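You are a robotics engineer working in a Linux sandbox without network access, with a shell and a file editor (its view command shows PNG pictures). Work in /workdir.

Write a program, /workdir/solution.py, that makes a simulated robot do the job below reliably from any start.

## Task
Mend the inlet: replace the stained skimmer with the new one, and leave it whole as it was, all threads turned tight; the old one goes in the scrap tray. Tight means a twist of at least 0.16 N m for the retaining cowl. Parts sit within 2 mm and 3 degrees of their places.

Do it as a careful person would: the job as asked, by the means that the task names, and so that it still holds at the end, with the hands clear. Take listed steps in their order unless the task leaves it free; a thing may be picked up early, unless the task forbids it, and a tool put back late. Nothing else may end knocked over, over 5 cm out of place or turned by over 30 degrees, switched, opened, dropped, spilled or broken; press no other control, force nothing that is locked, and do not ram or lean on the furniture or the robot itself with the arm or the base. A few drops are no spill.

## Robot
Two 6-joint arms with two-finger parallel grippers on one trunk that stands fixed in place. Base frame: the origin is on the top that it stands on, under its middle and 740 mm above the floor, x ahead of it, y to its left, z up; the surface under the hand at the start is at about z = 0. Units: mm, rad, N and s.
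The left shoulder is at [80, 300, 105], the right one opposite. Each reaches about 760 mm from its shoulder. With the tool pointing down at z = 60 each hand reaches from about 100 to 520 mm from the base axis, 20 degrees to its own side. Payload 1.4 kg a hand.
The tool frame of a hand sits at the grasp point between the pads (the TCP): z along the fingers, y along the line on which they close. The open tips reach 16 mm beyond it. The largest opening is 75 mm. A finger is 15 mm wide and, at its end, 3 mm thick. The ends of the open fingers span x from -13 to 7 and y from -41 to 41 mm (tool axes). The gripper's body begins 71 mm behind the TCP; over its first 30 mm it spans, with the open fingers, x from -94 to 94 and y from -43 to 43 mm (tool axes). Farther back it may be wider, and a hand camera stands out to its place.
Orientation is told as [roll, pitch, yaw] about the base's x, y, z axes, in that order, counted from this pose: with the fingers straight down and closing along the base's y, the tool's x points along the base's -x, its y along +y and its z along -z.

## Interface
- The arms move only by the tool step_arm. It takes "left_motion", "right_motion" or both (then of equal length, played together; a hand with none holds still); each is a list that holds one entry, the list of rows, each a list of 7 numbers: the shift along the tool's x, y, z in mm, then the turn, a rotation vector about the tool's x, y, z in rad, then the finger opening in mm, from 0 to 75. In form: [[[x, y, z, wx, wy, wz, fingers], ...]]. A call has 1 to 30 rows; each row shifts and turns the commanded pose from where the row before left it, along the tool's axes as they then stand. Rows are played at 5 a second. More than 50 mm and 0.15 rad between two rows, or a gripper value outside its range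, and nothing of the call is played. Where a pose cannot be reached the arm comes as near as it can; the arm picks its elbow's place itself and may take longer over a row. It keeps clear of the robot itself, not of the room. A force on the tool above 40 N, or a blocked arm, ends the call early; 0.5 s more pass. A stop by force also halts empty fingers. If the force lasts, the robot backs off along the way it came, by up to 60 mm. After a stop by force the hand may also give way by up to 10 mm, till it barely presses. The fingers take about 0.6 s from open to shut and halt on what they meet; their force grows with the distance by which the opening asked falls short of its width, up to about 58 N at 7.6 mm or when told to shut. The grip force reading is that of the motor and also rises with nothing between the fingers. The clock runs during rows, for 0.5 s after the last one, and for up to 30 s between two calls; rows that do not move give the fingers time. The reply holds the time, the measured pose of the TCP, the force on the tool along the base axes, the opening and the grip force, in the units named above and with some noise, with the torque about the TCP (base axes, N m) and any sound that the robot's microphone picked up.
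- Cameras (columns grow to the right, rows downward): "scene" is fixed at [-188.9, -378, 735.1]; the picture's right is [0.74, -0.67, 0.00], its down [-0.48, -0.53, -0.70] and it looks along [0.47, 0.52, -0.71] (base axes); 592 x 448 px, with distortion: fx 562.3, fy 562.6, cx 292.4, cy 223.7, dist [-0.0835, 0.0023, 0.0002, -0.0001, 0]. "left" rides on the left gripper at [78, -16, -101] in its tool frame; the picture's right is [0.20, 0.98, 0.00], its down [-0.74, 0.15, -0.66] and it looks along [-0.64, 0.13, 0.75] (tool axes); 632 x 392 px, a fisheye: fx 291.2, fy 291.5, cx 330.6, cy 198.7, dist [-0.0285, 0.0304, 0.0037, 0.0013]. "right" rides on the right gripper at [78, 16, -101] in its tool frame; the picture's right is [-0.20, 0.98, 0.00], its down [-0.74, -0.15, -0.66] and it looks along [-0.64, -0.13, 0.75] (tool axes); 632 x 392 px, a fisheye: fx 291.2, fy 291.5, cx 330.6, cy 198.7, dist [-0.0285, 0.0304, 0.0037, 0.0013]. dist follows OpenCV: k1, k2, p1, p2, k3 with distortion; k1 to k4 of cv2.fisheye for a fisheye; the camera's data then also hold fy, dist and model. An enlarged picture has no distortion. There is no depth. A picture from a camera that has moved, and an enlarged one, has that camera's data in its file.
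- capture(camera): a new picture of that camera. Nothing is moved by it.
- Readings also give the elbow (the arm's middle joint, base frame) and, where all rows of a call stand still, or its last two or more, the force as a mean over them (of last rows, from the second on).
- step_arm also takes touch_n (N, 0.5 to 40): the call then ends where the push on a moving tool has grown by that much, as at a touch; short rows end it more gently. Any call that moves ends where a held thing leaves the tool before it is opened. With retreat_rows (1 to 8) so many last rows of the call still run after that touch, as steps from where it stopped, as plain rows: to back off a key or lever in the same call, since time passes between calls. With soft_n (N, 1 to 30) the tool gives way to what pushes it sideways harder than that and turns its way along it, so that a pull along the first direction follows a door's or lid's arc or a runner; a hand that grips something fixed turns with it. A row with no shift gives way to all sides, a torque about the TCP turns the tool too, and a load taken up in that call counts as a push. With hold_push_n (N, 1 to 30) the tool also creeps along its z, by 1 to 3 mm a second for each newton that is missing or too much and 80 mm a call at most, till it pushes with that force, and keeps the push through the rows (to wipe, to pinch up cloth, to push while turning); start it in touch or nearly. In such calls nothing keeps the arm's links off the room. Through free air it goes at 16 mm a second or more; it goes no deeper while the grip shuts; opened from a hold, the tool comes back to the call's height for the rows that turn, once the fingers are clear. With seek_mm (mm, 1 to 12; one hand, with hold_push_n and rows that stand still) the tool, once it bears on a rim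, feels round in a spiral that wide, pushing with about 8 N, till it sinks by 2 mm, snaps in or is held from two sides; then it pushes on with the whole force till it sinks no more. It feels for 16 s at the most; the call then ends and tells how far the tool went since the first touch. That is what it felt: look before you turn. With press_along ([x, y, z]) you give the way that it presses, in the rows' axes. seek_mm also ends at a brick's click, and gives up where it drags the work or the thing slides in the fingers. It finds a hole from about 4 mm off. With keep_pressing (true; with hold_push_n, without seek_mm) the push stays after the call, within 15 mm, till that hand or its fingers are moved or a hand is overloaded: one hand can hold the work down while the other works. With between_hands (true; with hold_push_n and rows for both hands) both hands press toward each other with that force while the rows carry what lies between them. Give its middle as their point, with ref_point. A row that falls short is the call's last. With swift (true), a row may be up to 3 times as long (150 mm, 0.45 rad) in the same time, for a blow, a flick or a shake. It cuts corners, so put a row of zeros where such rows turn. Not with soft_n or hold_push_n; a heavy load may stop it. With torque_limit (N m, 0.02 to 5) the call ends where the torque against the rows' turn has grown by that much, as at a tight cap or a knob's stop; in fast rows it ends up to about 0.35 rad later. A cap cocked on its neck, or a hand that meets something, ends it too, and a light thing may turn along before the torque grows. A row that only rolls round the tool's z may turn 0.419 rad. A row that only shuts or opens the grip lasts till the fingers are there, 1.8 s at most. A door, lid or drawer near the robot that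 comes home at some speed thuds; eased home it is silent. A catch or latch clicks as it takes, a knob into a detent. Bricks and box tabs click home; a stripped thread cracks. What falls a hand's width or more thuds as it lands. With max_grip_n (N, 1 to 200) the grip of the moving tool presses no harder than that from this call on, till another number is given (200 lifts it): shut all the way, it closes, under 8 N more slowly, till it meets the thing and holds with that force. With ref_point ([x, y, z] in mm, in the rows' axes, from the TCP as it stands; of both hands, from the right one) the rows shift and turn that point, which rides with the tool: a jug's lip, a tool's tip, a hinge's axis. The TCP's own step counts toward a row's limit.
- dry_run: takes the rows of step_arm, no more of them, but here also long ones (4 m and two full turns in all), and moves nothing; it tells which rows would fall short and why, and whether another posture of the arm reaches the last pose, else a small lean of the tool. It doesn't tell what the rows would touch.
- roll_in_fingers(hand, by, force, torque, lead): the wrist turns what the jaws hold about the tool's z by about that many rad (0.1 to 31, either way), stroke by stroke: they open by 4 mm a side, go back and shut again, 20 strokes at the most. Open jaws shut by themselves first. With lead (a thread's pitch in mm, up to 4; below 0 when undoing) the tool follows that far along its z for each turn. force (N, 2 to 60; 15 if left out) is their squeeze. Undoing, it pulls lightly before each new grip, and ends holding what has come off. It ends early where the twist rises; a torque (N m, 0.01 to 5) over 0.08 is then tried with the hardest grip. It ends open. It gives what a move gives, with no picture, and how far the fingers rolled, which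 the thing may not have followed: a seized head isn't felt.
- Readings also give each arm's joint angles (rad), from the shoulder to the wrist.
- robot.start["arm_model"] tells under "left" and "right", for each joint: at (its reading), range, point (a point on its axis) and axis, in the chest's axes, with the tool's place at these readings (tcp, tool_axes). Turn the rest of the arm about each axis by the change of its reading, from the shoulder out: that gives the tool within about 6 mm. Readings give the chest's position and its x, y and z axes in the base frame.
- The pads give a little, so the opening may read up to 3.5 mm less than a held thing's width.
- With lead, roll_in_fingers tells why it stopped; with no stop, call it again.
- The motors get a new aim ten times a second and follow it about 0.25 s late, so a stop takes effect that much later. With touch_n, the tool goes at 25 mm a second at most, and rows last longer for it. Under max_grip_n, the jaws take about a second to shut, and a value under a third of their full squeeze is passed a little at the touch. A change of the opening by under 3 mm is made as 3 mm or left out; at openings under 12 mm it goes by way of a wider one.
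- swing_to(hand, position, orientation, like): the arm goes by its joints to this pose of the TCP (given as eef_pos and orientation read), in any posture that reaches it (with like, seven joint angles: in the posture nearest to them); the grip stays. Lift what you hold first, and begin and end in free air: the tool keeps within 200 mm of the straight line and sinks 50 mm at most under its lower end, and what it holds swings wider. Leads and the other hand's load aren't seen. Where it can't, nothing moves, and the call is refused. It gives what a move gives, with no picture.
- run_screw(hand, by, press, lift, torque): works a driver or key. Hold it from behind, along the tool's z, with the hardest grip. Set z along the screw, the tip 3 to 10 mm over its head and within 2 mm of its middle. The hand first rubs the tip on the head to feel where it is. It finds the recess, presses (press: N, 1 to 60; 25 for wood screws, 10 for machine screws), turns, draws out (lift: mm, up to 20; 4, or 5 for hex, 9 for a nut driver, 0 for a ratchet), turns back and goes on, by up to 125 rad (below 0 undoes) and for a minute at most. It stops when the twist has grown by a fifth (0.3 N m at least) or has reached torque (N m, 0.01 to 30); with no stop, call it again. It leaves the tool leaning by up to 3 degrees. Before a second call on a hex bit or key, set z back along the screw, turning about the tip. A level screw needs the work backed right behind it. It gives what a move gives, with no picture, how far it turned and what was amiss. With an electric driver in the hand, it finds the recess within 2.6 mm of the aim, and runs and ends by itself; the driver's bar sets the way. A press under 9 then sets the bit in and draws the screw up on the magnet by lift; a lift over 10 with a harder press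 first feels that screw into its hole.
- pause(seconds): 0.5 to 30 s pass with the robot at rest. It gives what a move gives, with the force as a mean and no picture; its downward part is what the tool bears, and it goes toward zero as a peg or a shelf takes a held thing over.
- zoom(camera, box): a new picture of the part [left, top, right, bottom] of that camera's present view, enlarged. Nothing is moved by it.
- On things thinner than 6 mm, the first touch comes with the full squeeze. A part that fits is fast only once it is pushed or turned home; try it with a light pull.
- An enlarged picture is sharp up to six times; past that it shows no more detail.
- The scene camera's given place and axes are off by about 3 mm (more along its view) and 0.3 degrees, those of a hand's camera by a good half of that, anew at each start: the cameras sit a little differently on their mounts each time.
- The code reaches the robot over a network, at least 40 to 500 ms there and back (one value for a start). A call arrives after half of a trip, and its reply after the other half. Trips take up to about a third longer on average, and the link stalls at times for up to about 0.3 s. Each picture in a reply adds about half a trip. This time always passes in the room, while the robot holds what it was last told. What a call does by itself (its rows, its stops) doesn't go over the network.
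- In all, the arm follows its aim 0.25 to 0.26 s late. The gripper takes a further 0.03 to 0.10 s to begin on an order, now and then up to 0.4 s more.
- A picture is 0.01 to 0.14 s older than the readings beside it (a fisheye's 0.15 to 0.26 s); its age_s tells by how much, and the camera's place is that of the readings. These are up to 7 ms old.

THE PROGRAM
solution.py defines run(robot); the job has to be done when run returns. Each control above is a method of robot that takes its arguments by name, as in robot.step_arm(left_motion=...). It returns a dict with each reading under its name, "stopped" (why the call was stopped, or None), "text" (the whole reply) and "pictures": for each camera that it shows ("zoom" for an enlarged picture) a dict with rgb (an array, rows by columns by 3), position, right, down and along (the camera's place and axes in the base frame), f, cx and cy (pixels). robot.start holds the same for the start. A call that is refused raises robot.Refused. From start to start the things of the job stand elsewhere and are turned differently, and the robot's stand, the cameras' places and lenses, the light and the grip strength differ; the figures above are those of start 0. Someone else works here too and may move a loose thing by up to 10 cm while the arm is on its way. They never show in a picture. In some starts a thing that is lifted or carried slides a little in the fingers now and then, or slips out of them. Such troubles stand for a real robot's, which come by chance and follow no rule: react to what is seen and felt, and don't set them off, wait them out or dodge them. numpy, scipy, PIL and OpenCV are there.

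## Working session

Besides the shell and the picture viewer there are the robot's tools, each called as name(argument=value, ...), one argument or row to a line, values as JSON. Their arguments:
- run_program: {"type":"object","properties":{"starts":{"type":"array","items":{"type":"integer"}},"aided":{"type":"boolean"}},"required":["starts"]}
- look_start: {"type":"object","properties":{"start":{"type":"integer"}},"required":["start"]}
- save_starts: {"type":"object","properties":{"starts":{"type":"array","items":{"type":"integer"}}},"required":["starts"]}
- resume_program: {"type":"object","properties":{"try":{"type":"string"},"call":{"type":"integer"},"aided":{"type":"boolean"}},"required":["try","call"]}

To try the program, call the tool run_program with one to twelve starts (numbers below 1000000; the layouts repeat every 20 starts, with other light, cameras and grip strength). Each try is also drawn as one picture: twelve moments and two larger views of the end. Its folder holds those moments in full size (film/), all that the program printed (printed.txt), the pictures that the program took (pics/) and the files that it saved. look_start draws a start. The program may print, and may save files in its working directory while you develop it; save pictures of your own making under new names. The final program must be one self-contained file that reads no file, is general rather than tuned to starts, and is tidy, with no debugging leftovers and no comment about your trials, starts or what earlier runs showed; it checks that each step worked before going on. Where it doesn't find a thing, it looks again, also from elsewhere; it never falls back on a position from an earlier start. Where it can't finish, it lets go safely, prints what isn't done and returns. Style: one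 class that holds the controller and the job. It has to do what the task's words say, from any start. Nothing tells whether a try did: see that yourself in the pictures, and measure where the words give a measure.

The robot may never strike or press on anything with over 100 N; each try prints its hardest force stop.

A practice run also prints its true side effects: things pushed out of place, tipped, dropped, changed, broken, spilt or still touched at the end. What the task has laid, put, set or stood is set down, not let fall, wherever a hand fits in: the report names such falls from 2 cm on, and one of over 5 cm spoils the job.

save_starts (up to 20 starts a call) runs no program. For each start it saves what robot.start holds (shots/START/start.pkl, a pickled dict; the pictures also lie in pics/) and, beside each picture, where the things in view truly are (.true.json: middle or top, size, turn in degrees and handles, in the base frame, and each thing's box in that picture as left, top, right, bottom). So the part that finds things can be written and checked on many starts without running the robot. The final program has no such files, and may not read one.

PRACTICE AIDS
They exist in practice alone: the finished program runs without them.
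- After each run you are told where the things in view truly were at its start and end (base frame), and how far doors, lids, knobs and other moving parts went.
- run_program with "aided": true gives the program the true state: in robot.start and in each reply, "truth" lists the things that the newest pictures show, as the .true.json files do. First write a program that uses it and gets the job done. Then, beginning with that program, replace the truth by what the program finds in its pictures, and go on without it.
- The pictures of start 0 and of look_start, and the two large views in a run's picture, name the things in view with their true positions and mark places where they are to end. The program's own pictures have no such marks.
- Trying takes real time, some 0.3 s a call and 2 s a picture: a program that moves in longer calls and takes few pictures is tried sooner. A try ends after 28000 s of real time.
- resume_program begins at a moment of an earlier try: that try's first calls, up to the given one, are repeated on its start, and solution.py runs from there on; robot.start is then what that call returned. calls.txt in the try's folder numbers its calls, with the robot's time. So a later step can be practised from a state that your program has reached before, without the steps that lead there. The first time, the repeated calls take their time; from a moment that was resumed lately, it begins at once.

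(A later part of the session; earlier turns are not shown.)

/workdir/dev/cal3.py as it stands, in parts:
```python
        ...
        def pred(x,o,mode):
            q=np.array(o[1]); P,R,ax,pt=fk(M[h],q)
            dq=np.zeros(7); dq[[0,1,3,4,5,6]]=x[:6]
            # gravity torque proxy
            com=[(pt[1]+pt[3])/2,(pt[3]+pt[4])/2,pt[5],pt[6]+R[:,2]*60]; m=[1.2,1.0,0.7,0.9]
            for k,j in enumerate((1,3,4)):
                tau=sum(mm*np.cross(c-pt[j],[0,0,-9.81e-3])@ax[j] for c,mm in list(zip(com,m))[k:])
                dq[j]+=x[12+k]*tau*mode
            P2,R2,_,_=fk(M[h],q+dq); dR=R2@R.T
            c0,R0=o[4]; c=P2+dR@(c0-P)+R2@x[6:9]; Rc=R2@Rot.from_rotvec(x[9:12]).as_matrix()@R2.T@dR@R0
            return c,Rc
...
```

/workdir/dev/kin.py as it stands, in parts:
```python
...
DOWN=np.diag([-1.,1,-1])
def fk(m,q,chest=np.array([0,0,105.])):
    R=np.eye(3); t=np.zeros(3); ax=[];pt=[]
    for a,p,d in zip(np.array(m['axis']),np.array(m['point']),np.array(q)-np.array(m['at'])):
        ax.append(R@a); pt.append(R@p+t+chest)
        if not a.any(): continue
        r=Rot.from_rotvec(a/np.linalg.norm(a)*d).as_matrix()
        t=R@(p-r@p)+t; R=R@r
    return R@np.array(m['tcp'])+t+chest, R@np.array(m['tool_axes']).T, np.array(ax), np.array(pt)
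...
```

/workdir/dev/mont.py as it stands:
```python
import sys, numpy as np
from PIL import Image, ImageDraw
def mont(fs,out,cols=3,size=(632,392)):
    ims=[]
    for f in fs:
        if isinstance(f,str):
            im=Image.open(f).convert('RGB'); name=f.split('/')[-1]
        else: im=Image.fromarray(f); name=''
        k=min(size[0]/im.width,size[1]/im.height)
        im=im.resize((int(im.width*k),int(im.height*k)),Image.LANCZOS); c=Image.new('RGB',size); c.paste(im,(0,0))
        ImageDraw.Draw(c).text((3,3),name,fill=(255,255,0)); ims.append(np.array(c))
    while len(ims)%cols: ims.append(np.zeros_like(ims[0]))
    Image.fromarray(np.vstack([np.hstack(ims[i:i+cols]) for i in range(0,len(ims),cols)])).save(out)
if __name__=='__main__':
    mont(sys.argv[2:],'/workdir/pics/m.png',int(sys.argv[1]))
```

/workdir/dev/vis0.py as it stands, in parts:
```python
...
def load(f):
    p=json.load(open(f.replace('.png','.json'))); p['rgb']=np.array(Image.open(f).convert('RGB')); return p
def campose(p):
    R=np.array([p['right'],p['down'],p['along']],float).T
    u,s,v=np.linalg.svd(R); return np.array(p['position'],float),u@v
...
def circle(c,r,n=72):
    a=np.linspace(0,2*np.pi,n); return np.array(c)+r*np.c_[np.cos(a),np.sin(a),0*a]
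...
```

```bash
cd /workdir/dev; python3 - <<'E'
from vis0 import *
from kin import *
for run in('005_start0','003_start0'):
    st,log=pickle.load(open(f'../runs/{run}/log.pkl','rb'))
    for name,k,r,c in log:
        if name=='step_arm': last=r
        elif k['camera']!='scene':
            h=k['camera']; p=list(r['pictures'].values())[0]
            R=Rot.from_euler('xyz',last[h+'_orientation']).as_matrix()@DOWN; c,Rc=campose(p)
            print(name,h,c,last[h+'_eef_pos'],R.T@(c-last[h+'_eef_pos']),Rot.from_matrix(R.T@Rc).as_rotvec()*100,p['age_s'])
for s in range(6):
    d=pickle.load(open(f'../shots/{s}/start.pkl','rb')); h='left'
    P,R,_,_=fk(d['arm_model'][h],d[h+'_joint angles'],np.array(d['chest position']));c,Rc=campose(d['pictures'][h])
    print(P-d[h+'_eef_pos'],R.T@(c-P),Rot.from_matrix(R.T@Rc).as_rotvec()*100)
E
```

```text
capture right [ 163.9 -193.5   78.8] [180.2, -70.5, 49.8] [  76.39   15.77 -100.76] [-51.59 -63.2  168.91] 0.195
zoom right [ 163.9 -193.5   78.8] [180.2, -70.5, 49.8] [  76.39   15.77 -100.76] [-51.59 -63.19 168.91] 0.178
capture right [ 163.9 -193.5   78.8] [180.1, -70.5, 49.8] [  76.39   15.67 -100.76] [-51.59 -63.19 168.93] 0.179
zoom right [ 163.9 -193.5   78.8] [180.1, -70.5, 49.8] [  76.39   15.67 -100.76] [-51.59 -63.19 168.93] 0.191
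capture right [ 163.9 -193.5   78.7] [180.1, -70.6, 49.7] [  76.31   15.67 -100.69] [-51.58 -63.19 168.93] 0.185
zoom right [ 163.9 -193.5   78.7] [180.1, -70.6, 49.7] [  76.31   15.67 -100.69] [-51.58 -63.19 168.93] 0.177
capture right [ 163.9 -193.6   78.7] [180.1, -70.6, 49.7] [  76.39   15.67 -100.76] [-51.58 -63.19 168.93] 0.181
zoom right [ 163.9 -193.6   78.7] [180.1, -70.6, 49.7] [  76.39   15.67 -100.76] [-51.58 -63.19 168.93] 0.197
capture right [ 163.9 -193.6   78.7] [180.1, -70.6, 49.7] [  76.39   15.67 -100.76] [-51.58 -63.18 168.94] 0.192
zoom right [ 163.9 -193.6   78.7] [180.1, -70.6, 49.7] [  76.39   15.67 -100.76] [-51.58 -63.18 168.94] 0.208
capture right [ 163.8 -193.6   78.7] [180.1, -70.6, 49.7] [  76.39   15.77 -100.76] [-51.58 -63.18 168.94] 0.191
zoom right [ 163.8 -193.6   78.7] [180.1, -70.6, 49.7] [  76.39   15.77 -100.76] [-51.58 -63.18 168.94] 0.208
capture left [199.1  48.2 241.4] [259.2, 100.1, 141.2] [  77.71  -15.73 -100.29] [-59.91 -48.76 130.21] 0.228
capture left [229.  -62.5 241.7] [289.0, -11.1, 141.2] [  77.58  -15.65 -100.39] [-59.89 -48.85 130.28] 0.214
zoom left [229.  -62.5 241.7] [289.0, -11.1, 141.2] [  77.58  -15.65 -100.39] [-59.85 -48.87 130.28] 0.223
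capture left [212.3 -24.9 236.3] [290.3, -9.5, 135.9] [  77.9   -15.56 -100.45] [-59.98 -48.77 130.33] 0.198
capture left [210.1 -11.5 234.8] [290.2, -9.3, 134.9] [  78.2   -15.99 -100.15] [-60.01 -48.74 130.28] 0.2
capture left [212.1  16.2 231.5] [289.0, -7.8, 131.6] [  78.26  -15.64 -100.5 ] [-59.99 -48.76 130.21] 0.2
[ 0.1  -0.22  0.02] [  77.85  -15.25 -100.4 ] [-59.96 -48.71 130.23]
[-0.04  0.4   0.17] [  77.22  -15.93 -100.32] [-60.17 -48.9  130.29]
[ 0.37  0.11 -0.25] [  77.43  -16.04 -100.78] [-59.91 -48.62 130.5 ]
[-0.05  0.21  0.49] [  77.01  -16.14 -100.26] [-59.92 -48.59 130.42]
[-0.18  0.1   0.01] [  77.6   -15.51 -100.63] [-60.06 -48.9  130.4 ]
[ 0.41 -0.02  0.23] [  78.39  -16.71 -100.28] [-59.9  -48.66 130.4 ]
```

```bash
cd /workdir/dev; sed 's/c0,R0=o\[4\]; c=P2+dR@(c0-P)+R2@x\[6:9\]/c0,R0=o[4]; c0=o[2]+R@np.array([77.6,-16 if h=="left" else 16,-101]); c=P2+dR@(c0-P)+R2@x[6:9]/' cal3.py > cal5.py; python3 cal5.py 004_start0b 004_start4b | cut -c1-200 | awk 'NR<=18 || !/^ *\[/'
```

```text
004_start0b left 0 dq [-0.12  0.34  0.86 -0.08  1.32  0.79] cam [-0.96 -0.59 -3.69] [-0.08 -0.2   0.01] k [0. 0. 0.] rms [0.68 0.75 0.7  0.14 0.09 0.13]
004_start0b left 1 dq [-0.11  0.6   0.63 -0.12  1.32  0.8 ] cam [-0.98 -0.62 -2.48] [-0.07 -0.22  0.01] k [-0.03 -0.01  0.66] rms [0.64 0.69 0.63 0.11 0.1  0.14]
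[[-0.02  0.93 -0.84 -0.12  0.01 -0.07  1.    1.    1.    1.    1.    1.  ]
 [ 0.2   0.51 -0.36 -0.22  0.2   0.19  1.   -1.    1.   -1.   -1.    1.  ]
 [ 0.78  0.41  0.03 -0.05 -0.03 -0.08  1.    1.   -1.    1.    1.   -1.  ]
 [-0.21  0.44 -0.77 -0.03 -0.03  0.04 -1.    1.   -1.   -1.   -1.   -1.  ]
 [-0.33 -0.7  -1.12 -0.05  0.16  0.29 -1.   -1.    1.   -1.   -1.   -1.  ]
 [ 0.06  1.17 -0.02 -0.07  0.13 -0.16  1.    1.   -1.    1.   -1.   -1.  ]
 [-0.16  0.19 -0.43 -0.03 -0.08 -0.02  1.    1.   -1.   -1.    1.   -1.  ]
 [ 0.12  0.21  0.74  0.08  0.2   0.05  1.   -1.    1.   -1.   -1.   -1.  ]
 [-0.44 -0.33 -0.08 -0.1   0.23  0.24 -1.    1.   -1.    1.   -1.   -1.  ]
 [-1.37  0.21 -0.35  0.01 -0.03  0.05 -1.    1.   -1.    1.    1.   -1.  ]
 [ 0.59 -0.42 -0.19 -0.29  0.08 -0.03  1.    1.    1.   -1.   -1.    1.  ]
 [ 0.01 -0.01  0.13 -0.1  -0.01 -0.01  1.    1.   -1.    1.    1.    1.  ]
 [ 1.15 -0.22  1.05 -0.07  0.24 -0.1   1.   -1.    1.   -1.   -1.   -1.  ]
 [-0.23 -0.87  0.57  0.04  0.09  0.03  1.    1.   -1.    1.    1.   -1.  ]
 [-1.09  0.34  1.03  0.18 -0.    0.09 -1.    1.    1.    1.    1.   -1.  ]
 [ 0.9  -1.72  0.53 -0.06  0.04 -0.23  1.   -1.    1.   -1.   -1.   -1.  ]]
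004_start0b right 0 dq [ 1.52 -0.38  1.05 -2.15  1.91 -0.64] cam [-0.14  0.16 -1.52] [-0.24 -0.3  -0.01] k [0. 0. 0.] rms [0.57 0.53 0.85 0.23 0.2  0.11]
004_start0b right 1 dq [ 1.53 -1.32 -0.03 -2.27  1.91 -0.63] cam [-0.58  0.47 -1.13] [-0.14 -0.2  -0.02] k [0.08 0.23 0.02] rms [0.52 0.59 0.71 0.21 0.23 0.11]
004_start4b left 0 dq [0.32 0.27 0.58 0.1  2.85 2.15] cam [ 1.1  -1.48 -2.54] [-0.39 -0.24  0.03] k [0. 0. 0.] rms [0.67 0.72 0.67 0.17 0.11 0.13]
004_start4b left 1 dq [0.33 0.68 1.11 0.03 2.85 2.16] cam [ 1.12 -1.5  -1.19] [-0.37 -0.27  0.03] k [-0.05 -0.15  0.84] rms [0.62 0.66 0.51 0.14 0.13 0.13]
004_start4b right 0 dq [-0.26 -0.14  1.38 -0.92 -1.29 -0.56] cam [ 0.44  1.   -3.26] [-0.36 -0.35 -0.03] k [0. 0. 0.] rms [0.37 0.59 0.67 0.14 0.13 0.09]
004_start4b right 1 dq [-0.26 -1.32  1.28 -1.15 -1.3  -0.54] cam [-0.07  1.44 -3.19] [-0.24 -0.24 -0.04] k [0.11 0.08 0.03] rms [0.38 0.5  0.52 0.12 0.15 0.09]
```

```bash
cd /workdir/dev; cat > core1.py <<'E'
import cv2
import numpy as np
from scipy.ndimage import gaussian_filter, map_coordinates
from scipy.optimize import least_squares
from scipy.spatial.transform import Rotation

HANDS = ("left", "right")
JOINTS = [0, 1, 3, 4, 5, 6]
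UP = np.array([0.0, 0.0, 1.0])
DOWN = np.diag([-1.0, 1.0, -1.0])
FINGER = np.array([[6.1, 7.1, -10.7], [6.1, 2.6, 14.8], [5.4, 1.1, 16.0],
                   [4.2, 0.2, 16.0], [-5.8, -0.2, 14.8], [-31.0, 0.6, -13.9]])
FINGER_HULL = np.array([[9, -2, 19], [9, 6, 19], [-8, -2, 19], [-8, 6, 19],
                        [9, -2, -71], [9, 34, -71], [-85, -2, -71], [-85, 34, -71]], float)
BLOCK_TOP = 32.0
SPREAD = np.r_[np.radians([1.5, 1.5, 1.5, 2.5, 2.5, 2.5]), np.radians([0.15, 0.3, 0.6]),
               6.0, 6.0, np.radians(2.0), [0.3] * 3, np.radians([0.25] * 3)]


def frame(place=(0, 0, 0), turn=(0, 0, 0)):
    pose = np.eye(4)
    pose[:3, :3] = cv2.Rodrigues(np.array(turn, float))[0]
    pose[:3, 3] = place
    return pose


def upright(place, yaw):
    pose = frame(place, UP * yaw)
    pose[:3, :3] = pose[:3, :3] @ DOWN
    return pose


def inverse(pose):
    back = np.eye(4)
    back[:3, :3] = pose[:3, :3].T
    back[:3, 3] = -pose[:3, :3].T @ pose[:3, 3]
    return back


def carry(pose, points):
    return np.asarray(points, float) @ pose[:3, :3].T + pose[:3, 3]


def gap(start, end):
    """Shift and turn, in the common frame, that lead from one pose to another."""
    return np.r_[end[:3, 3] - start[:3, 3], Rotation.from_matrix(end[:3, :3] @ start[:3, :3].T).as_rotvec()]


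def moved(pose, step):
    out = frame(pose[:3, 3] + step[:3], step[3:6] if len(step) > 3 else (0, 0, 0))
    out[:3, :3] = out[:3, :3] @ pose[:3, :3]
    return out


def unit(vectors):
    return vectors / np.maximum(np.linalg.norm(vectors, axis=-1, keepdims=True), 1e-9)


def camera_pose(picture):
    pose = np.eye(4)
    pose[:3, :3] = Rotation.from_matrix(np.array([picture[k] for k in ("right", "down", "along")]).T).as_matrix()
    pose[:3, 3] = picture["position"]
    return pose


def project(picture, points):
    """Pixels of points given in the camera's frame."""
    x, y, z = np.atleast_2d(points).T
    k = picture.get("dist")
    if picture.get("model") == "fisheye":
        off = np.hypot(x, y) + 1e-9
        t = np.arctan2(off, z)
        scale = t * (1 + k[0] * t ** 2 + k[1] * t ** 4 + k[2] * t ** 6 + k[3] * t ** 8) / off
    else:
        scale = 1 / np.maximum(z, 1.0)
        if k is not None:
            r2 = np.minimum((x * x + y * y) * scale ** 2, 1.5)
            scale = scale * (1 + k[0] * r2 + k[1] * r2 ** 2)
    return np.c_[picture["cx"] + picture["f"] * x * scale, picture["cy"] + picture.get("fy", picture["f"]) * y * scale]


def sample(image, pixels, outside=np.nan):
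    return map_coordinates(image, [pixels[..., 1], pixels[..., 0]], order=1, cval=outside)


def ring(radius, height, count, centre=(0, 0)):
    """Points of a level circle and its tangents, anticlockwise."""
    a = np.linspace(0, 2 * np.pi, count, endpoint=False)
    points = np.c_[centre[0] + radius * np.cos(a), centre[1] + radius * np.sin(a), np.full(count, float(height))]
    return np.c_[points, -np.sin(a), np.cos(a), np.zeros(count)]


def line(start, end, count, margin=0.05):
    start, end = np.array(start, float), np.array(end, float)
    share = np.linspace(margin, 1 - margin, count)[:, None]
    return np.c_[start + share * (end - start), np.tile(unit(end - start), (count, 1))]


def reverse(curve):
    return curve * [1, 1, 1, -1, -1, -1]


def outline(picture, pose, curve):
    """Pixels of a curve and the normals that point to its left as the camera sees it."""
    pixels = project(picture, carry(pose, curve[:, :3]))
    along = unit(project(picture, carry(pose, curve[:, :3] + 0.2 * curve[:, 3:])) - pixels)
    return pixels, np.c_[along[:, 1], -along[:, 0]]


def find_edges(image, pixels, normals, reach, least):
    """For each pixel the steepest rise of the image along its normal."""
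    steps = np.arange(-reach, reach + 0.01, 0.5)
    profile = sample(image, pixels[:, None] + steps[None, :, None] * normals[:, None])
    slope = np.nan_to_num(2 * np.gradient(profile, axis=1), nan=0.0)
    best = slope.argmax(1)
    peak = slope.max(1)
    weight = np.clip(slope - 0.5 * peak[:, None], 0, None) * (np.abs(steps[None] - steps[best][:, None]) < 2.6)
    offset = (weight * steps).sum(1) / (weight.sum(1) + 1e-9)
    good = (peak > least) & (best > 0) & (best < len(steps) - 1)
    return pixels + offset[:, None] * normals, good


def best_shift(picture, image, pose, curve, reach):
    """The turn of the camera that lays a curve best on the image's edges, up to reach pixels."""
    grain = max(1.0, reach / 20)
    dy, dx = np.gradient(gaussian_filter(image, grain))
    pixels, normals = outline(picture, pose, curve)
    steps = np.arange(-reach, reach + 0.01, grain)
    shifts = np.stack(np.meshgrid(steps, steps), -1).reshape(-1, 1, 2)
    at = pixels[None] + shifts
    slope = sample(dx, at, 0.0) * normals[:, 0] + sample(dy, at, 0.0) * normals[:, 1]
    return shifts[np.tanh(slope * grain / 8).sum(1).argmax(), 0]


def fit_curve(picture, image, place, spread, curve, reaches, least=4.0, search=0.0):
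    """Fits the parameters of place(), the curve's pose before the camera, to the image's edges."""
    spread = np.asarray(spread, float)
    x = np.zeros(len(spread))
    if search:
        pixels = project(picture, carry(place(x), curve[:, :3]))
        aim = pixels + best_shift(picture, image, place(x), curve, search)
        x = least_squares(lambda v: np.r_[(project(picture, carry(place(v * spread), curve[:, :3])) - aim).ravel() / 10, v], x).x
    for reach in reaches:
        pixels, normals = outline(picture, place(x * spread), curve)
        edges, good = find_edges(image, pixels, normals, reach, least)
        noise = max(0.5, reach / 6)

        def misses(v):
            return ((project(picture, carry(place(v * spread), curve[:, :3])) - edges) * normals).sum(1)

        fit = least_squares(lambda v: np.r_[misses(v)[good] / noise, v], x, loss="cauchy" if reach < 6 else "soft_l1", max_nfev=30)
        x = fit.x
    inlier = good & (np.abs(misses(x)) < 1.3)
    doubt = np.sqrt(np.diag(np.linalg.pinv(fit.jac.T @ fit.jac))) * spread
    return x * spread, inlier, doubt


def block_curve():
    corners = np.array([[1, 1], [-1, 1], [-1, -1], [1, -1]], float)
    holes = [reverse(ring(3.6, BLOCK_TOP, 14, 40 * c)) for c in corners]
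    sides = [line([*50 * a, BLOCK_TOP - 1.3], [*50 * b, BLOCK_TOP - 1.3], 22) for a, b in zip(corners, np.roll(corners, -1, 0))]
    return np.vstack(holes + sides)


def behind_cylinder(eye, points, axis, radius, low, high):
    hidden = np.zeros(len(points), bool)
    for height in np.linspace(low, high, 16):
        share = (height - points[:, 2]) / (eye[2] - points[:, 2])
        at = points[:, :2] + share[:, None] * (eye[:2] - points[:, :2])
        hidden |= (share > 0) & (np.linalg.norm(at - axis[:2], axis=1) < radius)
    return hidden


class InletJob:
    def __init__(self, robot):
        self.robot = robot
        self.state = dict(robot.start)
        self.arm = {h: {k: np.array(v, float) for k, v in robot.start["arm_model"][h].items()} for h in HANDS}
        self.chest = np.array(robot.start["chest position"], float)
        self.lens = {c: p for c, p in robot.start["pictures"].items()}
        self.mount = {h: inverse(self.reading(h)) @ camera_pose(self.lens[h]) for h in HANDS}
        self.bias = {h: np.zeros(len(SPREAD)) for h in HANDS}
        self.slack = {h: np.zeros(6) for h in HANDS}
        self.sightings = {h: [] for h in HANDS}
        self.opening = {h: 75.0 for h in HANDS}
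        self.block = np.eye(4)

    # ---- the arm and its errors

    def reading(self, hand):
        pose = frame(self.state[hand + "_eef_pos"])
        pose[:3, :3] = Rotation.from_euler("xyz", self.state[hand + "_orientation"]).as_matrix() @ DOWN
        return pose

    def chain(self, hand, angles):
        arm, pose, axes, points = self.arm[hand], frame(self.chest), [], []
        for j, angle in zip(JOINTS, angles):
            axes.append(pose[:3, :3] @ unit(arm["axis"][j]))
            points.append(carry(pose, arm["point"][j]))
            link = frame(turn=unit(arm["axis"][j]) * (angle - arm["at"][j]))
            link[:3, 3] = arm["point"][j] - link[:3, :3] @ arm["point"][j]
            pose = pose @ link
        tool = frame(arm["tcp"])
        tool[:3, :3] = Rotation.from_matrix(arm["tool_axes"].T).as_matrix()
        return pose @ tool, np.array(axes), np.array(points)

    def true_pose(self, hand, angles, bias):
        tool, axes, points = self.chain(hand, angles)
        masses = np.array([1.2, 1.0, 0.7, 0.9])
        centres = np.array([(points[1] + points[2]) / 2, (points[2] + points[3]) / 2, points[4], points[5] + 60 * tool[:3, 2]])
        error = bias[:6].copy()
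        for j in (1, 2, 3):
            moment = masses[j - 1:] @ (centres[j - 1:] - points[j])
            error[j] += bias[5 + j] * np.cross(moment, -9.81e-3 * UP) @ axes[j]
        middle = frame(self.block[:3, 3])
        shift = middle @ frame([bias[9], bias[10], 0], UP * bias[11]) @ inverse(middle)
        return shift @ self.chain(hand, angles + error)[0]

    def angles(self, hand):
        angles = np.array(self.state[hand + "_joint angles"], float)[JOINTS]
        return self.solve(hand, self.reading(hand), angles, lambda q: self.chain(hand, q)[0])[0]

    def solve(self, hand, goal, angles, pose_of=None):
        pose_of = pose_of or (lambda q: moved(self.true_pose(hand, q, self.bias[hand]), self.slack[hand]))
        weight = np.array([1, 1, 1, 200, 200, 200.0])
        for _ in range(40):
            miss = gap(pose_of(angles), goal) * weight
            if np.linalg.norm(miss) < 0.03:
                limits = self.arm[hand]["range"][JOINTS]
                return angles, min((angles - limits[:, 0]).min(), (limits[:, 1] - angles).min())
            tool, axes, points = self.chain(hand, angles)
            slope = np.vstack([np.cross(axes, tool[:3, 3] - points).T, 200 * axes.T])
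            step = slope.T @ np.linalg.solve(slope @ slope.T + 10 * np.eye(6), miss)
            angles = angles + step * min(1.0, 0.35 / np.abs(step).max())
        return angles, -1.0

    def tool(self, hand):
        return moved(self.true_pose(hand, self.angles(hand), self.bias[hand]), self.slack[hand])

    def eye(self, hand):
        return self.tool(hand) @ self.mount[hand] @ frame(self.bias[hand][12:15], self.bias[hand][15:])

    # ---- motion

    def call(self, name, **arguments):
        reply = getattr(self.robot, name)(**arguments)
        self.state.update(reply)
        return reply

    def rows_to(self, hand, goal, pace, turn=0.12):
        start, angles = self.tool(hand), self.angles(hand)
        way = gap(start, goal)
        count = int(np.ceil(max(np.linalg.norm(way[:3]) / pace, np.linalg.norm(way[3:]) / turn, 1e-6)))
        rows, last = [], self.reading(hand)
        for share in np.arange(1, count + 1) / count:
            angles, room = self.solve(hand, moved(start, way * share), angles)
            if room < 0:
                raise RuntimeError(f"the {hand} hand cannot reach {np.round(goal[:3, 3])}")
            pose = self.chain(hand, angles)[0]
            rows.append([*map(float, gap(np.eye(4), inverse(last) @ pose)), self.opening[hand]])
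            last = pose
        return rows

    def play(self, hand, rows, **options):
        for first in range(0, len(rows), 30):
            reply = self.call("step_arm", **{hand + "_motion": [rows[first:first + 30]]}, **options)
            if reply["stopped"] or "out of reach" in reply["text"]:
                return False
        return True

    def still(self, hand, count):
        return [[0.0] * 6 + [self.opening[hand]]] * count

    def move(self, hand, goal, pace=25.0, within=None):
        done = self.play(hand, self.rows_to(hand, goal, pace) + self.still(hand, 1))
        for _ in range(5 if within else 0):
            miss = gap(self.tool(hand), goal)
            if np.linalg.norm(miss[:3]) < within and np.linalg.norm(miss[3:]) < 0.008:
                break
            self.play(hand, self.rows_to(hand, moved(self.tool(hand), 0.8 * miss), pace) + self.still(hand, 1))
        return done

    def grip(self, hand, opening, force=200.0):
        self.opening[hand] = float(opening)
        self.play(hand, self.still(hand, 6), max_grip_n=float(force))
        return self.state[hand + "_width"]

    # ---- seeing

    def close_up(self, hand, points):
        pixels = project(self.lens[hand], carry(inverse(self.eye(hand)), points))
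        height, width = self.lens[hand]["rgb"].shape[:2]
        low = np.clip(pixels.min(0), 0, [width - 40, height - 40])
        high = np.clip(pixels.max(0), low + 40, [width, height])
        return self.call("zoom", camera=hand, box=[float(v) for v in (*low, *high)])["pictures"]["zoom"]

    def behind_fingers(self, hand, points):
        seen = carry(inverse(self.eye(hand)), points)
        flat = seen[:, :2] / seen[:, 2:]
        hidden = np.zeros(len(points), bool)
        for side in (1, -1):
            hull = carry(inverse(self.mount[hand]), (FINGER_HULL + [0, self.state[hand + "_width"] / 2, 0]) * [1, side, 1])
            hull = cv2.convexHull((hull[:, :2] / hull[:, 2:]).astype(np.float32))
            hidden |= [cv2.pointPolygonTest(hull, (float(x), float(y)), False) >= 0 for x, y in flat]
        return hidden

    def find_fingers(self, hand, picture):
        half = FINGER + [0, self.state[hand + "_width"] / 2, 0]
        pieces = ((0, 1, 12, 0.1), (1, 2, 3, 0.2), (3, 4, 5, 0.2), (4, 5, 14, 0.1))
        one = np.vstack([line(half[a], half[b], n, margin) for a, b, n, margin in pieces])
        curve = np.vstack([reverse(one), one * [1, -1, 1, 1, -1, 1]])
        image = gaussian_filter(picture["rgb"][..., 1].astype(float), 0.7)
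        mount = self.mount[hand]
        shift, inlier, _ = fit_curve(picture, image, lambda x: inverse(moved(mount, x)), [3.0] * 3, curve, (5, 3, 2.5), search=12)
        if inlier.mean() > 0.6:
            self.mount[hand] = moved(mount, shift)
        return inlier.mean(), shift

    def sight(self, hand, columns, cowl_on=False, picture=None):
        """Finds the hand's true pose from the block; columns are (axis, radius, low, high) of what hides it."""
        first = not self.sightings[hand]
        if picture is None:
            picture = self.close_up(hand, carry(self.block, ring(95 if first else 72, BLOCK_TOP, 16)[:, :3].tolist() + ring(30, 93, 8)[:, :3].tolist()))
        eye, curve = self.eye(hand), block_curve()
        points = carry(self.block, curve[:, :3])
        hidden = self.behind_fingers(hand, points)
        for column in columns:
            hidden |= behind_cylinder(eye[:3, 3], points, *column)
        curve = curve[~hidden]
        if cowl_on:
            curve = np.vstack([curve, reverse(ring(15.6, 92.6, 30))])
        pixels = project(picture, carry(inverse(eye) @ self.block, curve[:, :3]))
        curve = curve[((pixels > 3) & (pixels < np.array(picture["rgb"].shape[1::-1]) - 4)).all(1)]
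        image = gaussian_filter(picture["rgb"][..., 2].astype(float), 0.8)
        pivot = inverse(eye) @ self.block @ frame(UP * BLOCK_TOP)
        per_mm = picture["f"] / pivot[2, 3]
        spread = [10.0] * 3 + [0.06] * 3 if first else [2.0] * 3 + [0.012] * 3
        step, inlier, doubt = fit_curve(picture, image, lambda x: pivot @ frame(x[:3], x[3:]) @ frame(-UP * BLOCK_TOP), spread, curve,
                                        [r * per_mm for r in ((4, 2.5, 1.5) if first else (2, 1.2))] + [3], search=per_mm * (30 if first else 5))
        seen = pivot @ frame(step[:3], step[3:])
        self.seen = (picture, seen @ frame(-UP * BLOCK_TOP), curve, inlier, step, doubt)
        if inlier.sum() < 40 or inlier.mean() < 0.55:
            return None
        self.sightings[hand].append((self.angles(hand), seen))
        self.learn(hand)
        return picture

    def learn(self, hand):
        def expected(angles, bias):
            eye = self.true_pose(hand, angles, bias) @ self.mount[hand] @ frame(bias[12:15], bias[15:])
            return inverse(eye) @ self.block @ frame(UP * BLOCK_TOP)

        def misses(v):
            weight = np.array([1 / 0.7] * 3 + [1 / 0.005] * 3)
            return np.concatenate([gap(expected(q, v * SPREAD), seen) * weight for q, seen in self.sightings[hand][-14:]] + [v])

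        bias = self.bias[hand] = least_squares(misses, self.bias[hand] / SPREAD, max_nfev=6).x * SPREAD
        angles, seen = self.sightings[hand][-1]
        self.slack[hand] = np.zeros(6)
        self.slack[hand][:3] = self.eye(hand)[:3, :3] @ (expected(angles, bias)[:3, 3] - seen[:3, 3])
E
cat > devtail.py <<'E'

import pickle
np.set_printoptions(precision=2,suppress=True,linewidth=200)
class Dev(InletJob):
    def __init__(s,robot):
        s.log=[]; s.out=open('dev.txt','w'); s.n=0
        super().__init__(robot)
    def say(s,*a): print('#%d'%len(s.log),*a,file=s.out,flush=True)
    def call(s,name,**k):
        r=super().call(name,**k); s.log.append((name,k,r))
        if name not in('capture','zoom'):
            extra=[l for l in r['text'].split('\n') if not l.startswith(('left_','right_','chest','clock','left joints','right joints'))]
            if extra or r['stopped']: s.say(name,r['stopped'],extra)
        return r
    def show(s,h,tag=''):
        T=s.tool(h); L=s.state; e=np.degrees(Rotation.from_matrix(T[:3,:3]@DOWN).as_euler('xyz'))
        s.say(tag,'t=%.0f'%L['clock'],h,T[:3,3],e,'F',L[h+'_force'],L[h+'_torque'],'w',L[h+'_width'],L[h+'_grip_force'],'q5 %.2f'%L[h+'_joint angles'][4])
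    def sight(s,h,*a,**k):
        r=super().sight(h,*a,**k); p,pose,curve,inl,step,doubt=s.seen
        s.say('sight',h,'ok' if r is not None else 'FAIL',inl.sum(),len(inl),step[:3],np.degrees(step[3:]),'doubt',doubt[:3],np.degrees(doubt[3:]),'slack',s.slack[h][:3])
        im=p['rgb'].copy()
        for u,i in zip(project(p,carry(pose,curve[:,:3])),inl): cv2.circle(im,(int(round(u[0])),int(round(u[1]))),1,(0,255,0) if i else (255,0,0),-1)
        cv2.imwrite('s%03d.jpg'%len(s.log),im[...,::-1])
        return r
    def truth(s,name):
        return [t for t in s.state['truth'] if t['name']==name and 'centre' in t][0]
    def tell(s):
        s.say([(t['name'],t['centre'],t.get('yaw'),t.get('tilt'),t.get('foot_top_z')) for t in s.state['truth'] if 'centre' in t and not any(w in t['name'] for w in('duster','leaflet','tray','block'))])
    def save(s):
        pickle.dump((s.robot.start,s.log),open('log.pkl','wb'))
def run(robot):
    d=Dev(robot)
    try: exp(d)
    finally: d.save()
E
cat > e1.py <<'E'
def exp(d):
    h='left'; B=np.array([*d.truth('inlet block')['centre'][:2],0.]); d.block=frame(B); D=np.radians
    for k in HANDS: d.say(d.find_fingers(k,d.lens[k]))
    col=[(B,30,32,110)]
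    d.move(h,upright([280,290,135],0))
    d.move(h,upright([250,100,140],D(30)))
    d.move(h,upright(B+[-20,-10,135],D(40))); d.sight(h,col,True); d.show(h)
    d.move(h,upright(B+[0,0,130],D(30))); d.sight(h,col,True); d.show(h)
    d.move(h,upright(B+[0,0,110],D(-50))); d.sight(h,col,True); d.show(h)
    d.move(h,upright(B+[0,0,66],D(-30)),10,0.5); d.sight(h,col,True); d.show(h)
    d.move(h,upright(B+[0,0,66],D(-30)),10,0.4); d.sight(h,col,True); d.show(h)
    for i in range(6):
        r=d.call('roll_in_fingers',hand=h,by=-3.14,force=25,lead=-1.5); d.show(h,'rolled')
        d.call('pause',seconds=0.5)
        d.sight(h,col); d.tell()
        if d.state[h+'_width']<56: break
    d.call('capture',camera='scene')
E
cat core1.py devtail.py e1.py > ../solution.py
```

```text
(no output)
```

run_program(
  starts=[0],
  aided=true,
)

```text
start 0: the program ran to its end; ended at 209 s after 37 calls; force stops 0; side effects: none; picture: runs/007_start0/film.png
truly, at the start (base frame, mm): new skimmer middle [265.0, 184.0, 15.0], turned -12.0 degrees; gas cone middle [290.0, -10.0, 95.0], turned -90.0 degrees; retaining cowl middle [290.0, -10.0, 64.0], turned -90.0 degrees; scrap tray top [274.0, -166.0, 4.0], turned -98.0 degrees; yellow duster middle [408.0, 396.0, 17.0], its own corners [[301.0, 466.0, 1.0], [304.0, 364.0, 1.0], [497.0, 387.0, 1.0], [448.0, 505.0, 1.0]], 33% lying open; scrap tray middle [274.0, -166.0, 8.0], turned -98.0 degrees; spares tray middle [260.0, 166.0, 8.0], turned -81.0 degrees; ion inlet leaflet middle [533.0, -14.0, 133.0], turned -107.0 degrees; inlet block middle [290.0, -10.0, 24.0], turned -90.0 degrees
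truly, at the end (base frame, mm): new skimmer middle [265.0, 184.0, 15.0], turned -12.0 degrees; gas cone middle [290.0, -10.0, 95.0], turned -90.0 degrees; retaining cowl middle [290.0, -10.0, 69.0], turned -103.0 degrees; scrap tray top [274.0, -166.0, 4.0], turned -98.0 degrees; inlet block middle [290.0, -10.0, 24.0], turned -90.0 degrees; scrap tray middle [274.0, -166.0, 8.0], turned -98.0 degrees; spares tray middle [260.0, 166.0, 8.0], turned -81.0 degrees; ion inlet leaflet middle [533.0, -14.0, 133.0], turned -107.0 degrees; yellow duster middle [408.0, 396.0, 17.0], its own corners [[301.0, 466.0, 1.0], [304.0, 364.0, 1.0], [497.0, 387.0, 1.0], [448.0, 505.0, 1.0]], 33% lying open
```

```bash
cd /workdir; R=$(ls -d runs/* | tail -1); cat $R/dev.txt | cut -c1-330; python3 dev/mont.py 4 $R/s*.jpg
```

```text
#0 (np.float64(1.0), array([-1.51, -1.08, -1.09]))
#0 (np.float64(1.0), array([-1.05, -0.54,  1.45]))
#4 sight left ok 105 131 [-2.53 -7.18  1.93] [-1.88 -0.03 -1.09] doubt [0.05 0.04 0.15] [0.06 0.09 0.05] slack [ 0.02 -0.03  0.03]
#4  t=6 left [273.05 -17.3  132.26] [ 1.49 -1.27 41.06] F [0.6, 0.0, 1.5] [0.04, -0.02, -0.03] w 75.0 0.1 q5 1.45
#6 sight left ok 89 133 [ 0.82  0.59 -0.38] [-0.13  0.06  0.09] doubt [0.03 0.03 0.14] [0.04 0.09 0.04] slack [-0.34 -0.19  0.18]
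#6  t=8 left [289.15  -9.65 130.46] [ 0.1  -0.15 30.5 ] F [-1.3, -0.4, -1.0] [0.05, -0.01, 0.03] w 75.0 0.0 q5 1.43
#8 sight left ok 86 132 [-1.4  -1.57  0.35] [-0.08  0.52 -0.16] doubt [0.03 0.03 0.1 ] [0.05 0.05 0.04] slack [ 0.06  0.45 -0.08]
#8  t=12 left [290.95  -8.57 110.92] [  0.24  -0.17 -50.  ] F [0.4, 0.7, -0.6] [-0.03, 0.03, 0.04] w 75.0 0.0 q5 1.45
#11 sight left ok 70 106 [1.34 0.84 1.6 ] [-0.22 -0.36  0.12] doubt [0.04 0.04 0.12] [0.06 0.11 0.06] slack [-0.79 -0.26 -1.01]
#11  t=16 left [288.62 -10.62  64.33] [ -0.11   0.09 -30.07] F [0.8, -2.4, 0.6] [0.02, 0.0, -0.03] w 75.0 0.1 q5 1.25
#18 sight left ok 79 107 [-0.23 -0.27 -0.36] [-0.03 -0.31 -0.22] doubt [0.04 0.05 0.12] [0.06 0.1  0.05] slack [-0.41  0.   -0.46]
#18  t=22 left [290.79  -9.61  66.88] [ -0.11   0.17 -30.14] F [-1.4, 0.5, -1.0] [-0.01, 0.0, 0.04] w 75.0 0.2 q5 1.26
#19 roll_in_fingers None ['fingers rolled: -3.142', 'strokes: 2']
#19 rolled t=43 left [289.7  -10.71  68.04] [ 0.02 -0.48 28.83] F [-0.8, -0.2, -0.6] [-0.01, 0.02, 0.03] w 68.1 0.0 q5 1.19
#21 sight left ok 64 81 [-0.44 -0.56 -1.17] [1.1  0.01 0.02] doubt [0.04 0.03 0.19] [0.41 0.44 0.05] slack [0.   0.4  0.51]
#21 [('new skimmer', [265.0, 184.0, 15.0], -12.0, 0, [4.0, 26.0]), ('gas cone', [290.0, -10.0, 95.0], -90.0, 0, [80.0, 109.0]), ('retaining cowl', [290.0, -10.0, 65.0], 89.0, 0, [36.0, 93.0])]
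#22 roll_in_fingers None ['fingers rolled: -3.142', 'strokes: 3']
#22 rolled t=74 left [289.49 -10.1   70.45] [-0.42 -1.13 28.37] F [0.0, -0.2, -1.6] [-0.04, 0.0, -0.02] w 68.0 0.0 q5 1.19
#24 sight left ok 67 84 [1.01 0.57 0.24] [ 0.85 -0.12  0.27] doubt [0.04 0.03 0.12] [0.39 0.39 0.05] slack [-0.8  -0.17  0.23]
#24 [('new skimmer', [265.0, 184.0, 15.0], -12.0, 0, [4.0, 26.0]), ('gas cone', [290.0, -10.0, 95.0], -90.0, 0, [80.0, 109.0]), ('retaining cowl', [290.0, -10.0, 66.0], -94.0, 0, [37.0, 94.0])]
#25 roll_in_fingers None ['fingers rolled: -3.142', 'strokes: 3']
#25 rolled t=106 left [288.25 -11.2   71.43] [-0.93 -2.04 28.18] F [0.3, 0.3, 0.1] [0.0, 0.01, 0.01] w 67.8 0.0 q5 1.18
#27 sight left ok 64 81 [-0.52 -0.55  0.11] [ 0.73 -0.03  0.17] doubt [0.05 0.03 0.19] [0.38 0.4  0.05] slack [-0.23  0.3   0.1 ]
#27 [('new skimmer', [265.0, 184.0, 15.0], -12.0, 0, [4.0, 26.0]), ('gas cone', [290.0, -10.0, 95.0], -90.0, 0, [80.0, 109.0]), ('retaining cowl', [290.0, -10.0, 66.0], 84.0, 0, [38.0, 95.0])]
#28 roll_in_fingers None ['fingers rolled: -3.142', 'strokes: 3']
#28 rolled t=138 left [288.48 -10.71  71.72] [-1.71 -2.82 28.65] F [0.6, 0.5, -0.5] [0.01, -0.02, 0.04] w 67.0 0.0 q5 1.16
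#30 sight left ok 65 84 [0.22 0.08 0.08] [0.23 0.08 0.11] doubt [0.05 0.03 0.12] [0.3  0.3  0.05] slack [-0.37  0.17  0.03]
#30 [('new skimmer', [265.0, 184.0, 15.0], -12.0, 0, [4.0, 26.0]), ('gas cone', [290.0, -10.0, 95.0], -90.0, 0, [80.0, 109.0]), ('retaining cowl', [290.0, -10.0, 67.0], -97.0, 0, [39.0, 96.0])]
#31 roll_in_fingers None ['fingers rolled: -3.142', 'strokes: 3']
#31 rolled t=172 left [288.42 -10.77  72.5 ] [-1.36 -3.75 28.38] F [0.4, -0.3, -0.4] [0.02, -0.03, 0.01] w 67.5 0.0 q5 1.17
#33 sight left ok 64 84 [-0.18  0.09 -0.1 ] [0.3  0.06 0.07] doubt [0.04 0.03 0.13] [0.3  0.31 0.05] slack [-0.17  0.07  0.11]
#33 [('new skimmer', [265.0, 184.0, 15.0], -12.0, 0, [4.0, 26.0]), ('gas cone', [290.0, -10.0, 95.0], -90.0, 0, [80.0, 109.0]), ('retaining cowl', [290.0, -10.0, 68.0], 79.0, 0, [39.0, 96.0])]
#34 roll_in_fingers None ['fingers rolled: -3.142', 'strokes: 3']
#34 rolled t=207 left [289.26 -10.37  73.46] [-1.73 -4.56 28.58] F [0.0, 0.1, -0.1] [0.0, -0.01, 0.0] w 67.7 0.0 q5 1.16
#36 sight left ok 67 87 [0.33 0.12 0.08] [0.12 0.14 0.09] doubt [0.04 0.03 0.11] [0.26 0.27 0.04] slack [-0.44 -0.04  0.03]
#36 [('new skimmer', [265.0, 184.0, 15.0], -12.0, 0, [4.0, 26.0]), ('gas cone', [290.0, -10.0, 95.0], -90.0, 0, [80.0, 109.0]), ('retaining cowl', [290.0, -10.0, 69.0], -103.0, 0, [40.0, 97.0])]
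```

View /workdir/pics/m.png

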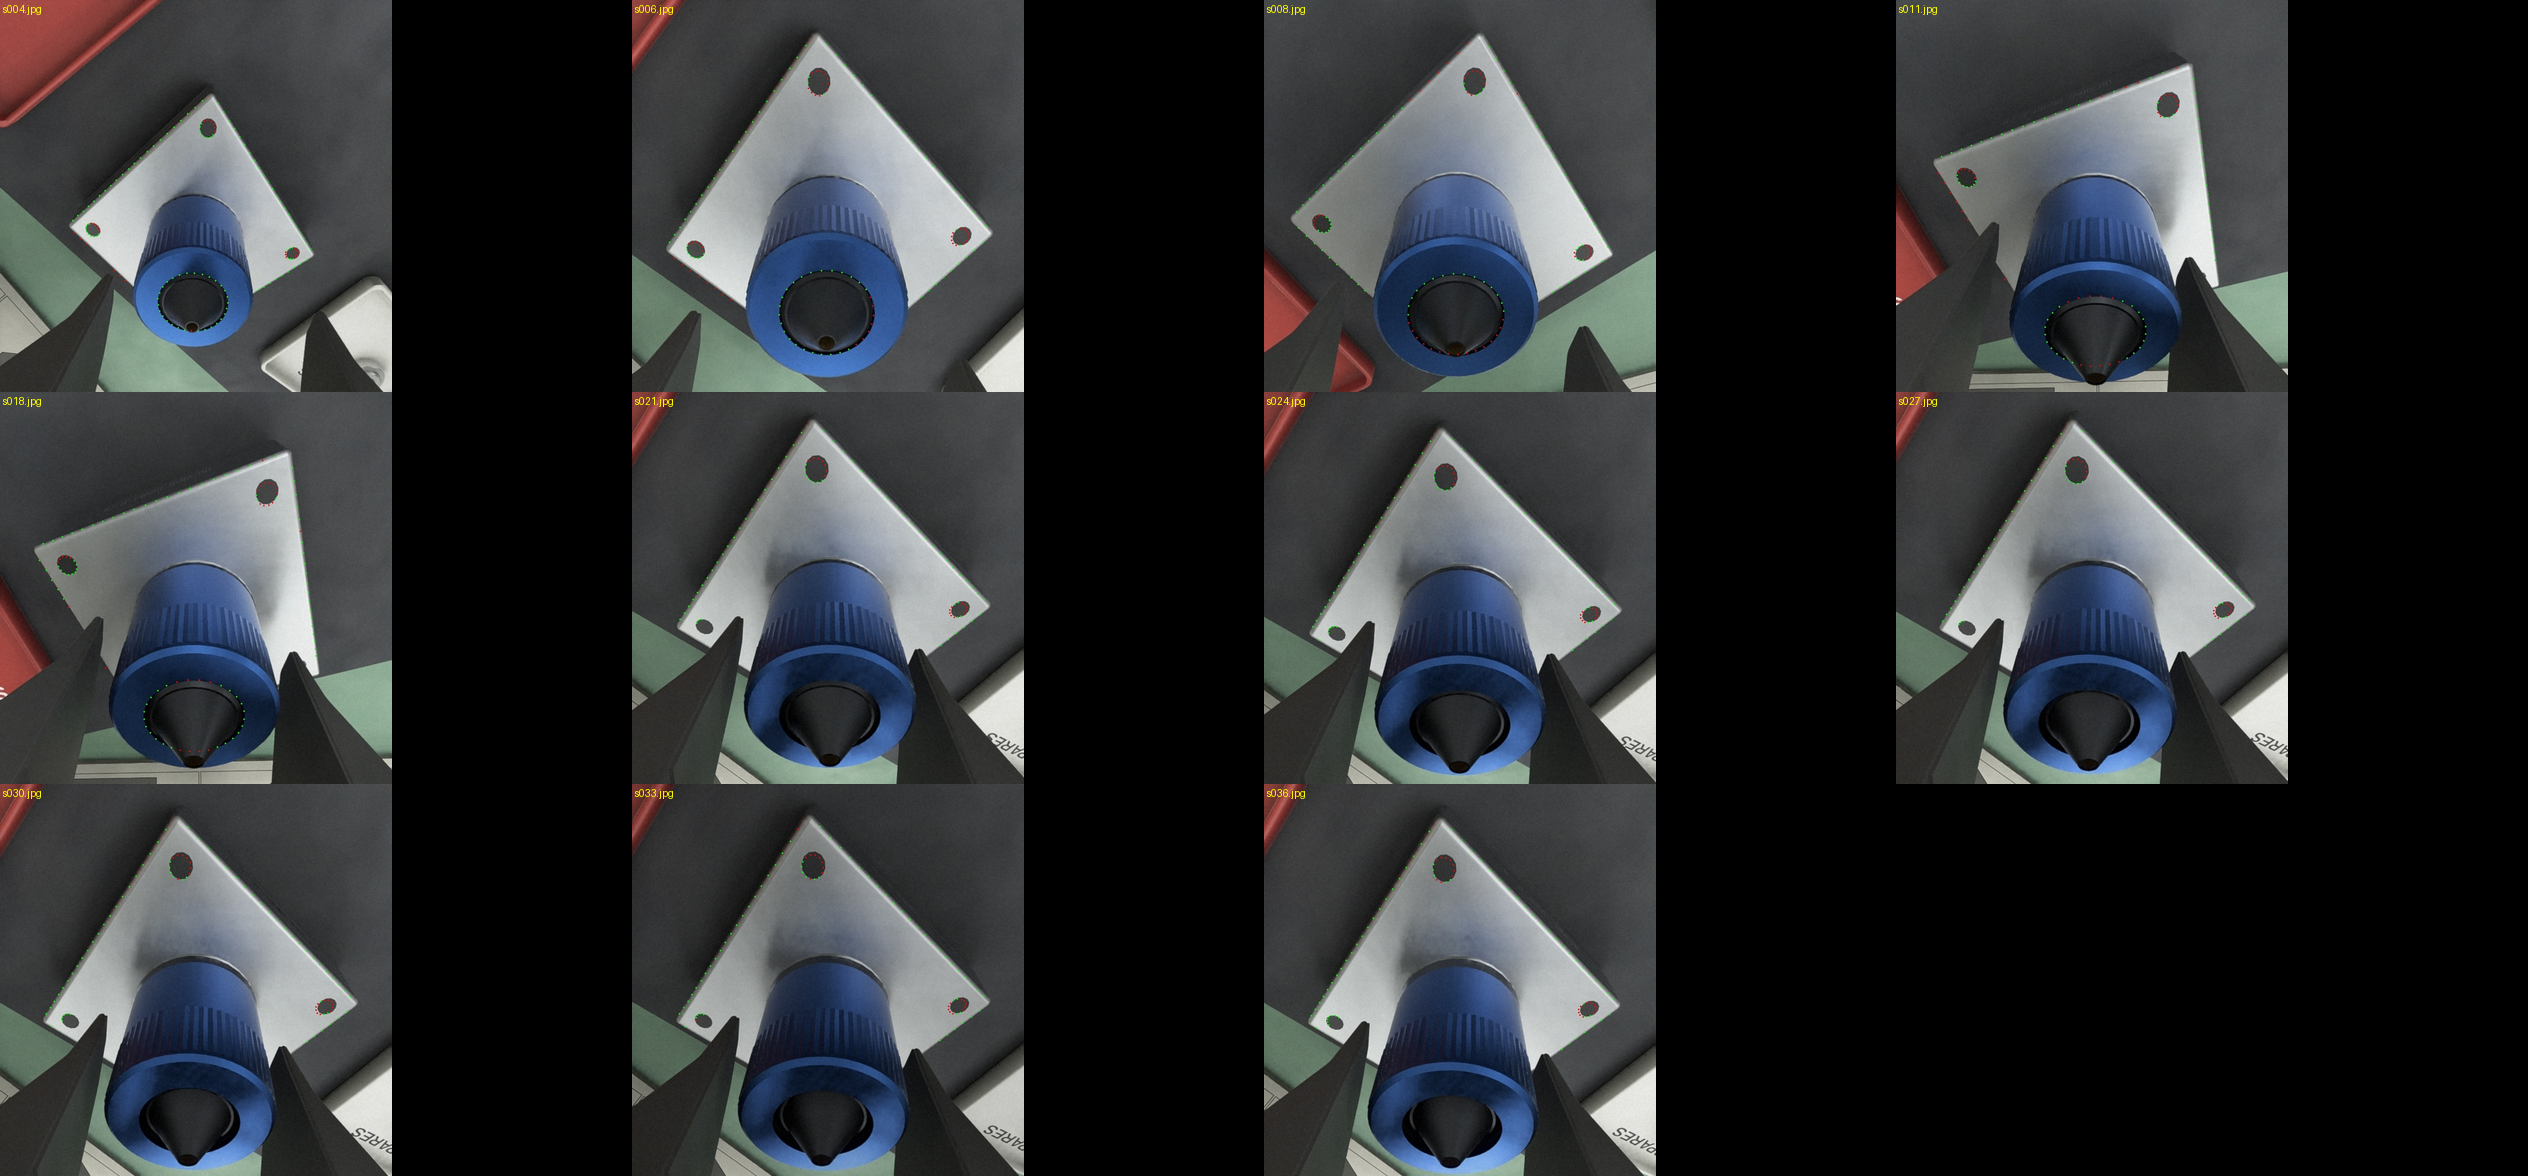

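```bash
cd /workdir; python3 - <<'E'
from PIL import Image
import numpy as np,glob
fs=sorted(glob.glob('runs/007_start0/pics/*zoom.png')); print(len(fs),Image.open(fs[3]).size)
a=Image.open('runs/007_start0/s011.jpg'); b=Image.open(fs[3])
W=Image.new('RGB',(1500,500))
W.paste(b.crop((330,80,455,205)).resize((500,500),Image.BICUBIC),(0,0))
W.paste(a.crop((330,80,455,205)).resize((500,500),Image.BICUBIC),(500,0))
W.paste(a.crop((40,230,165,355)).resize((500,500),Image.BICUBIC),(1000,0))
W.save('pics/m.png')
E
```

```text
11 (632, 632)
```

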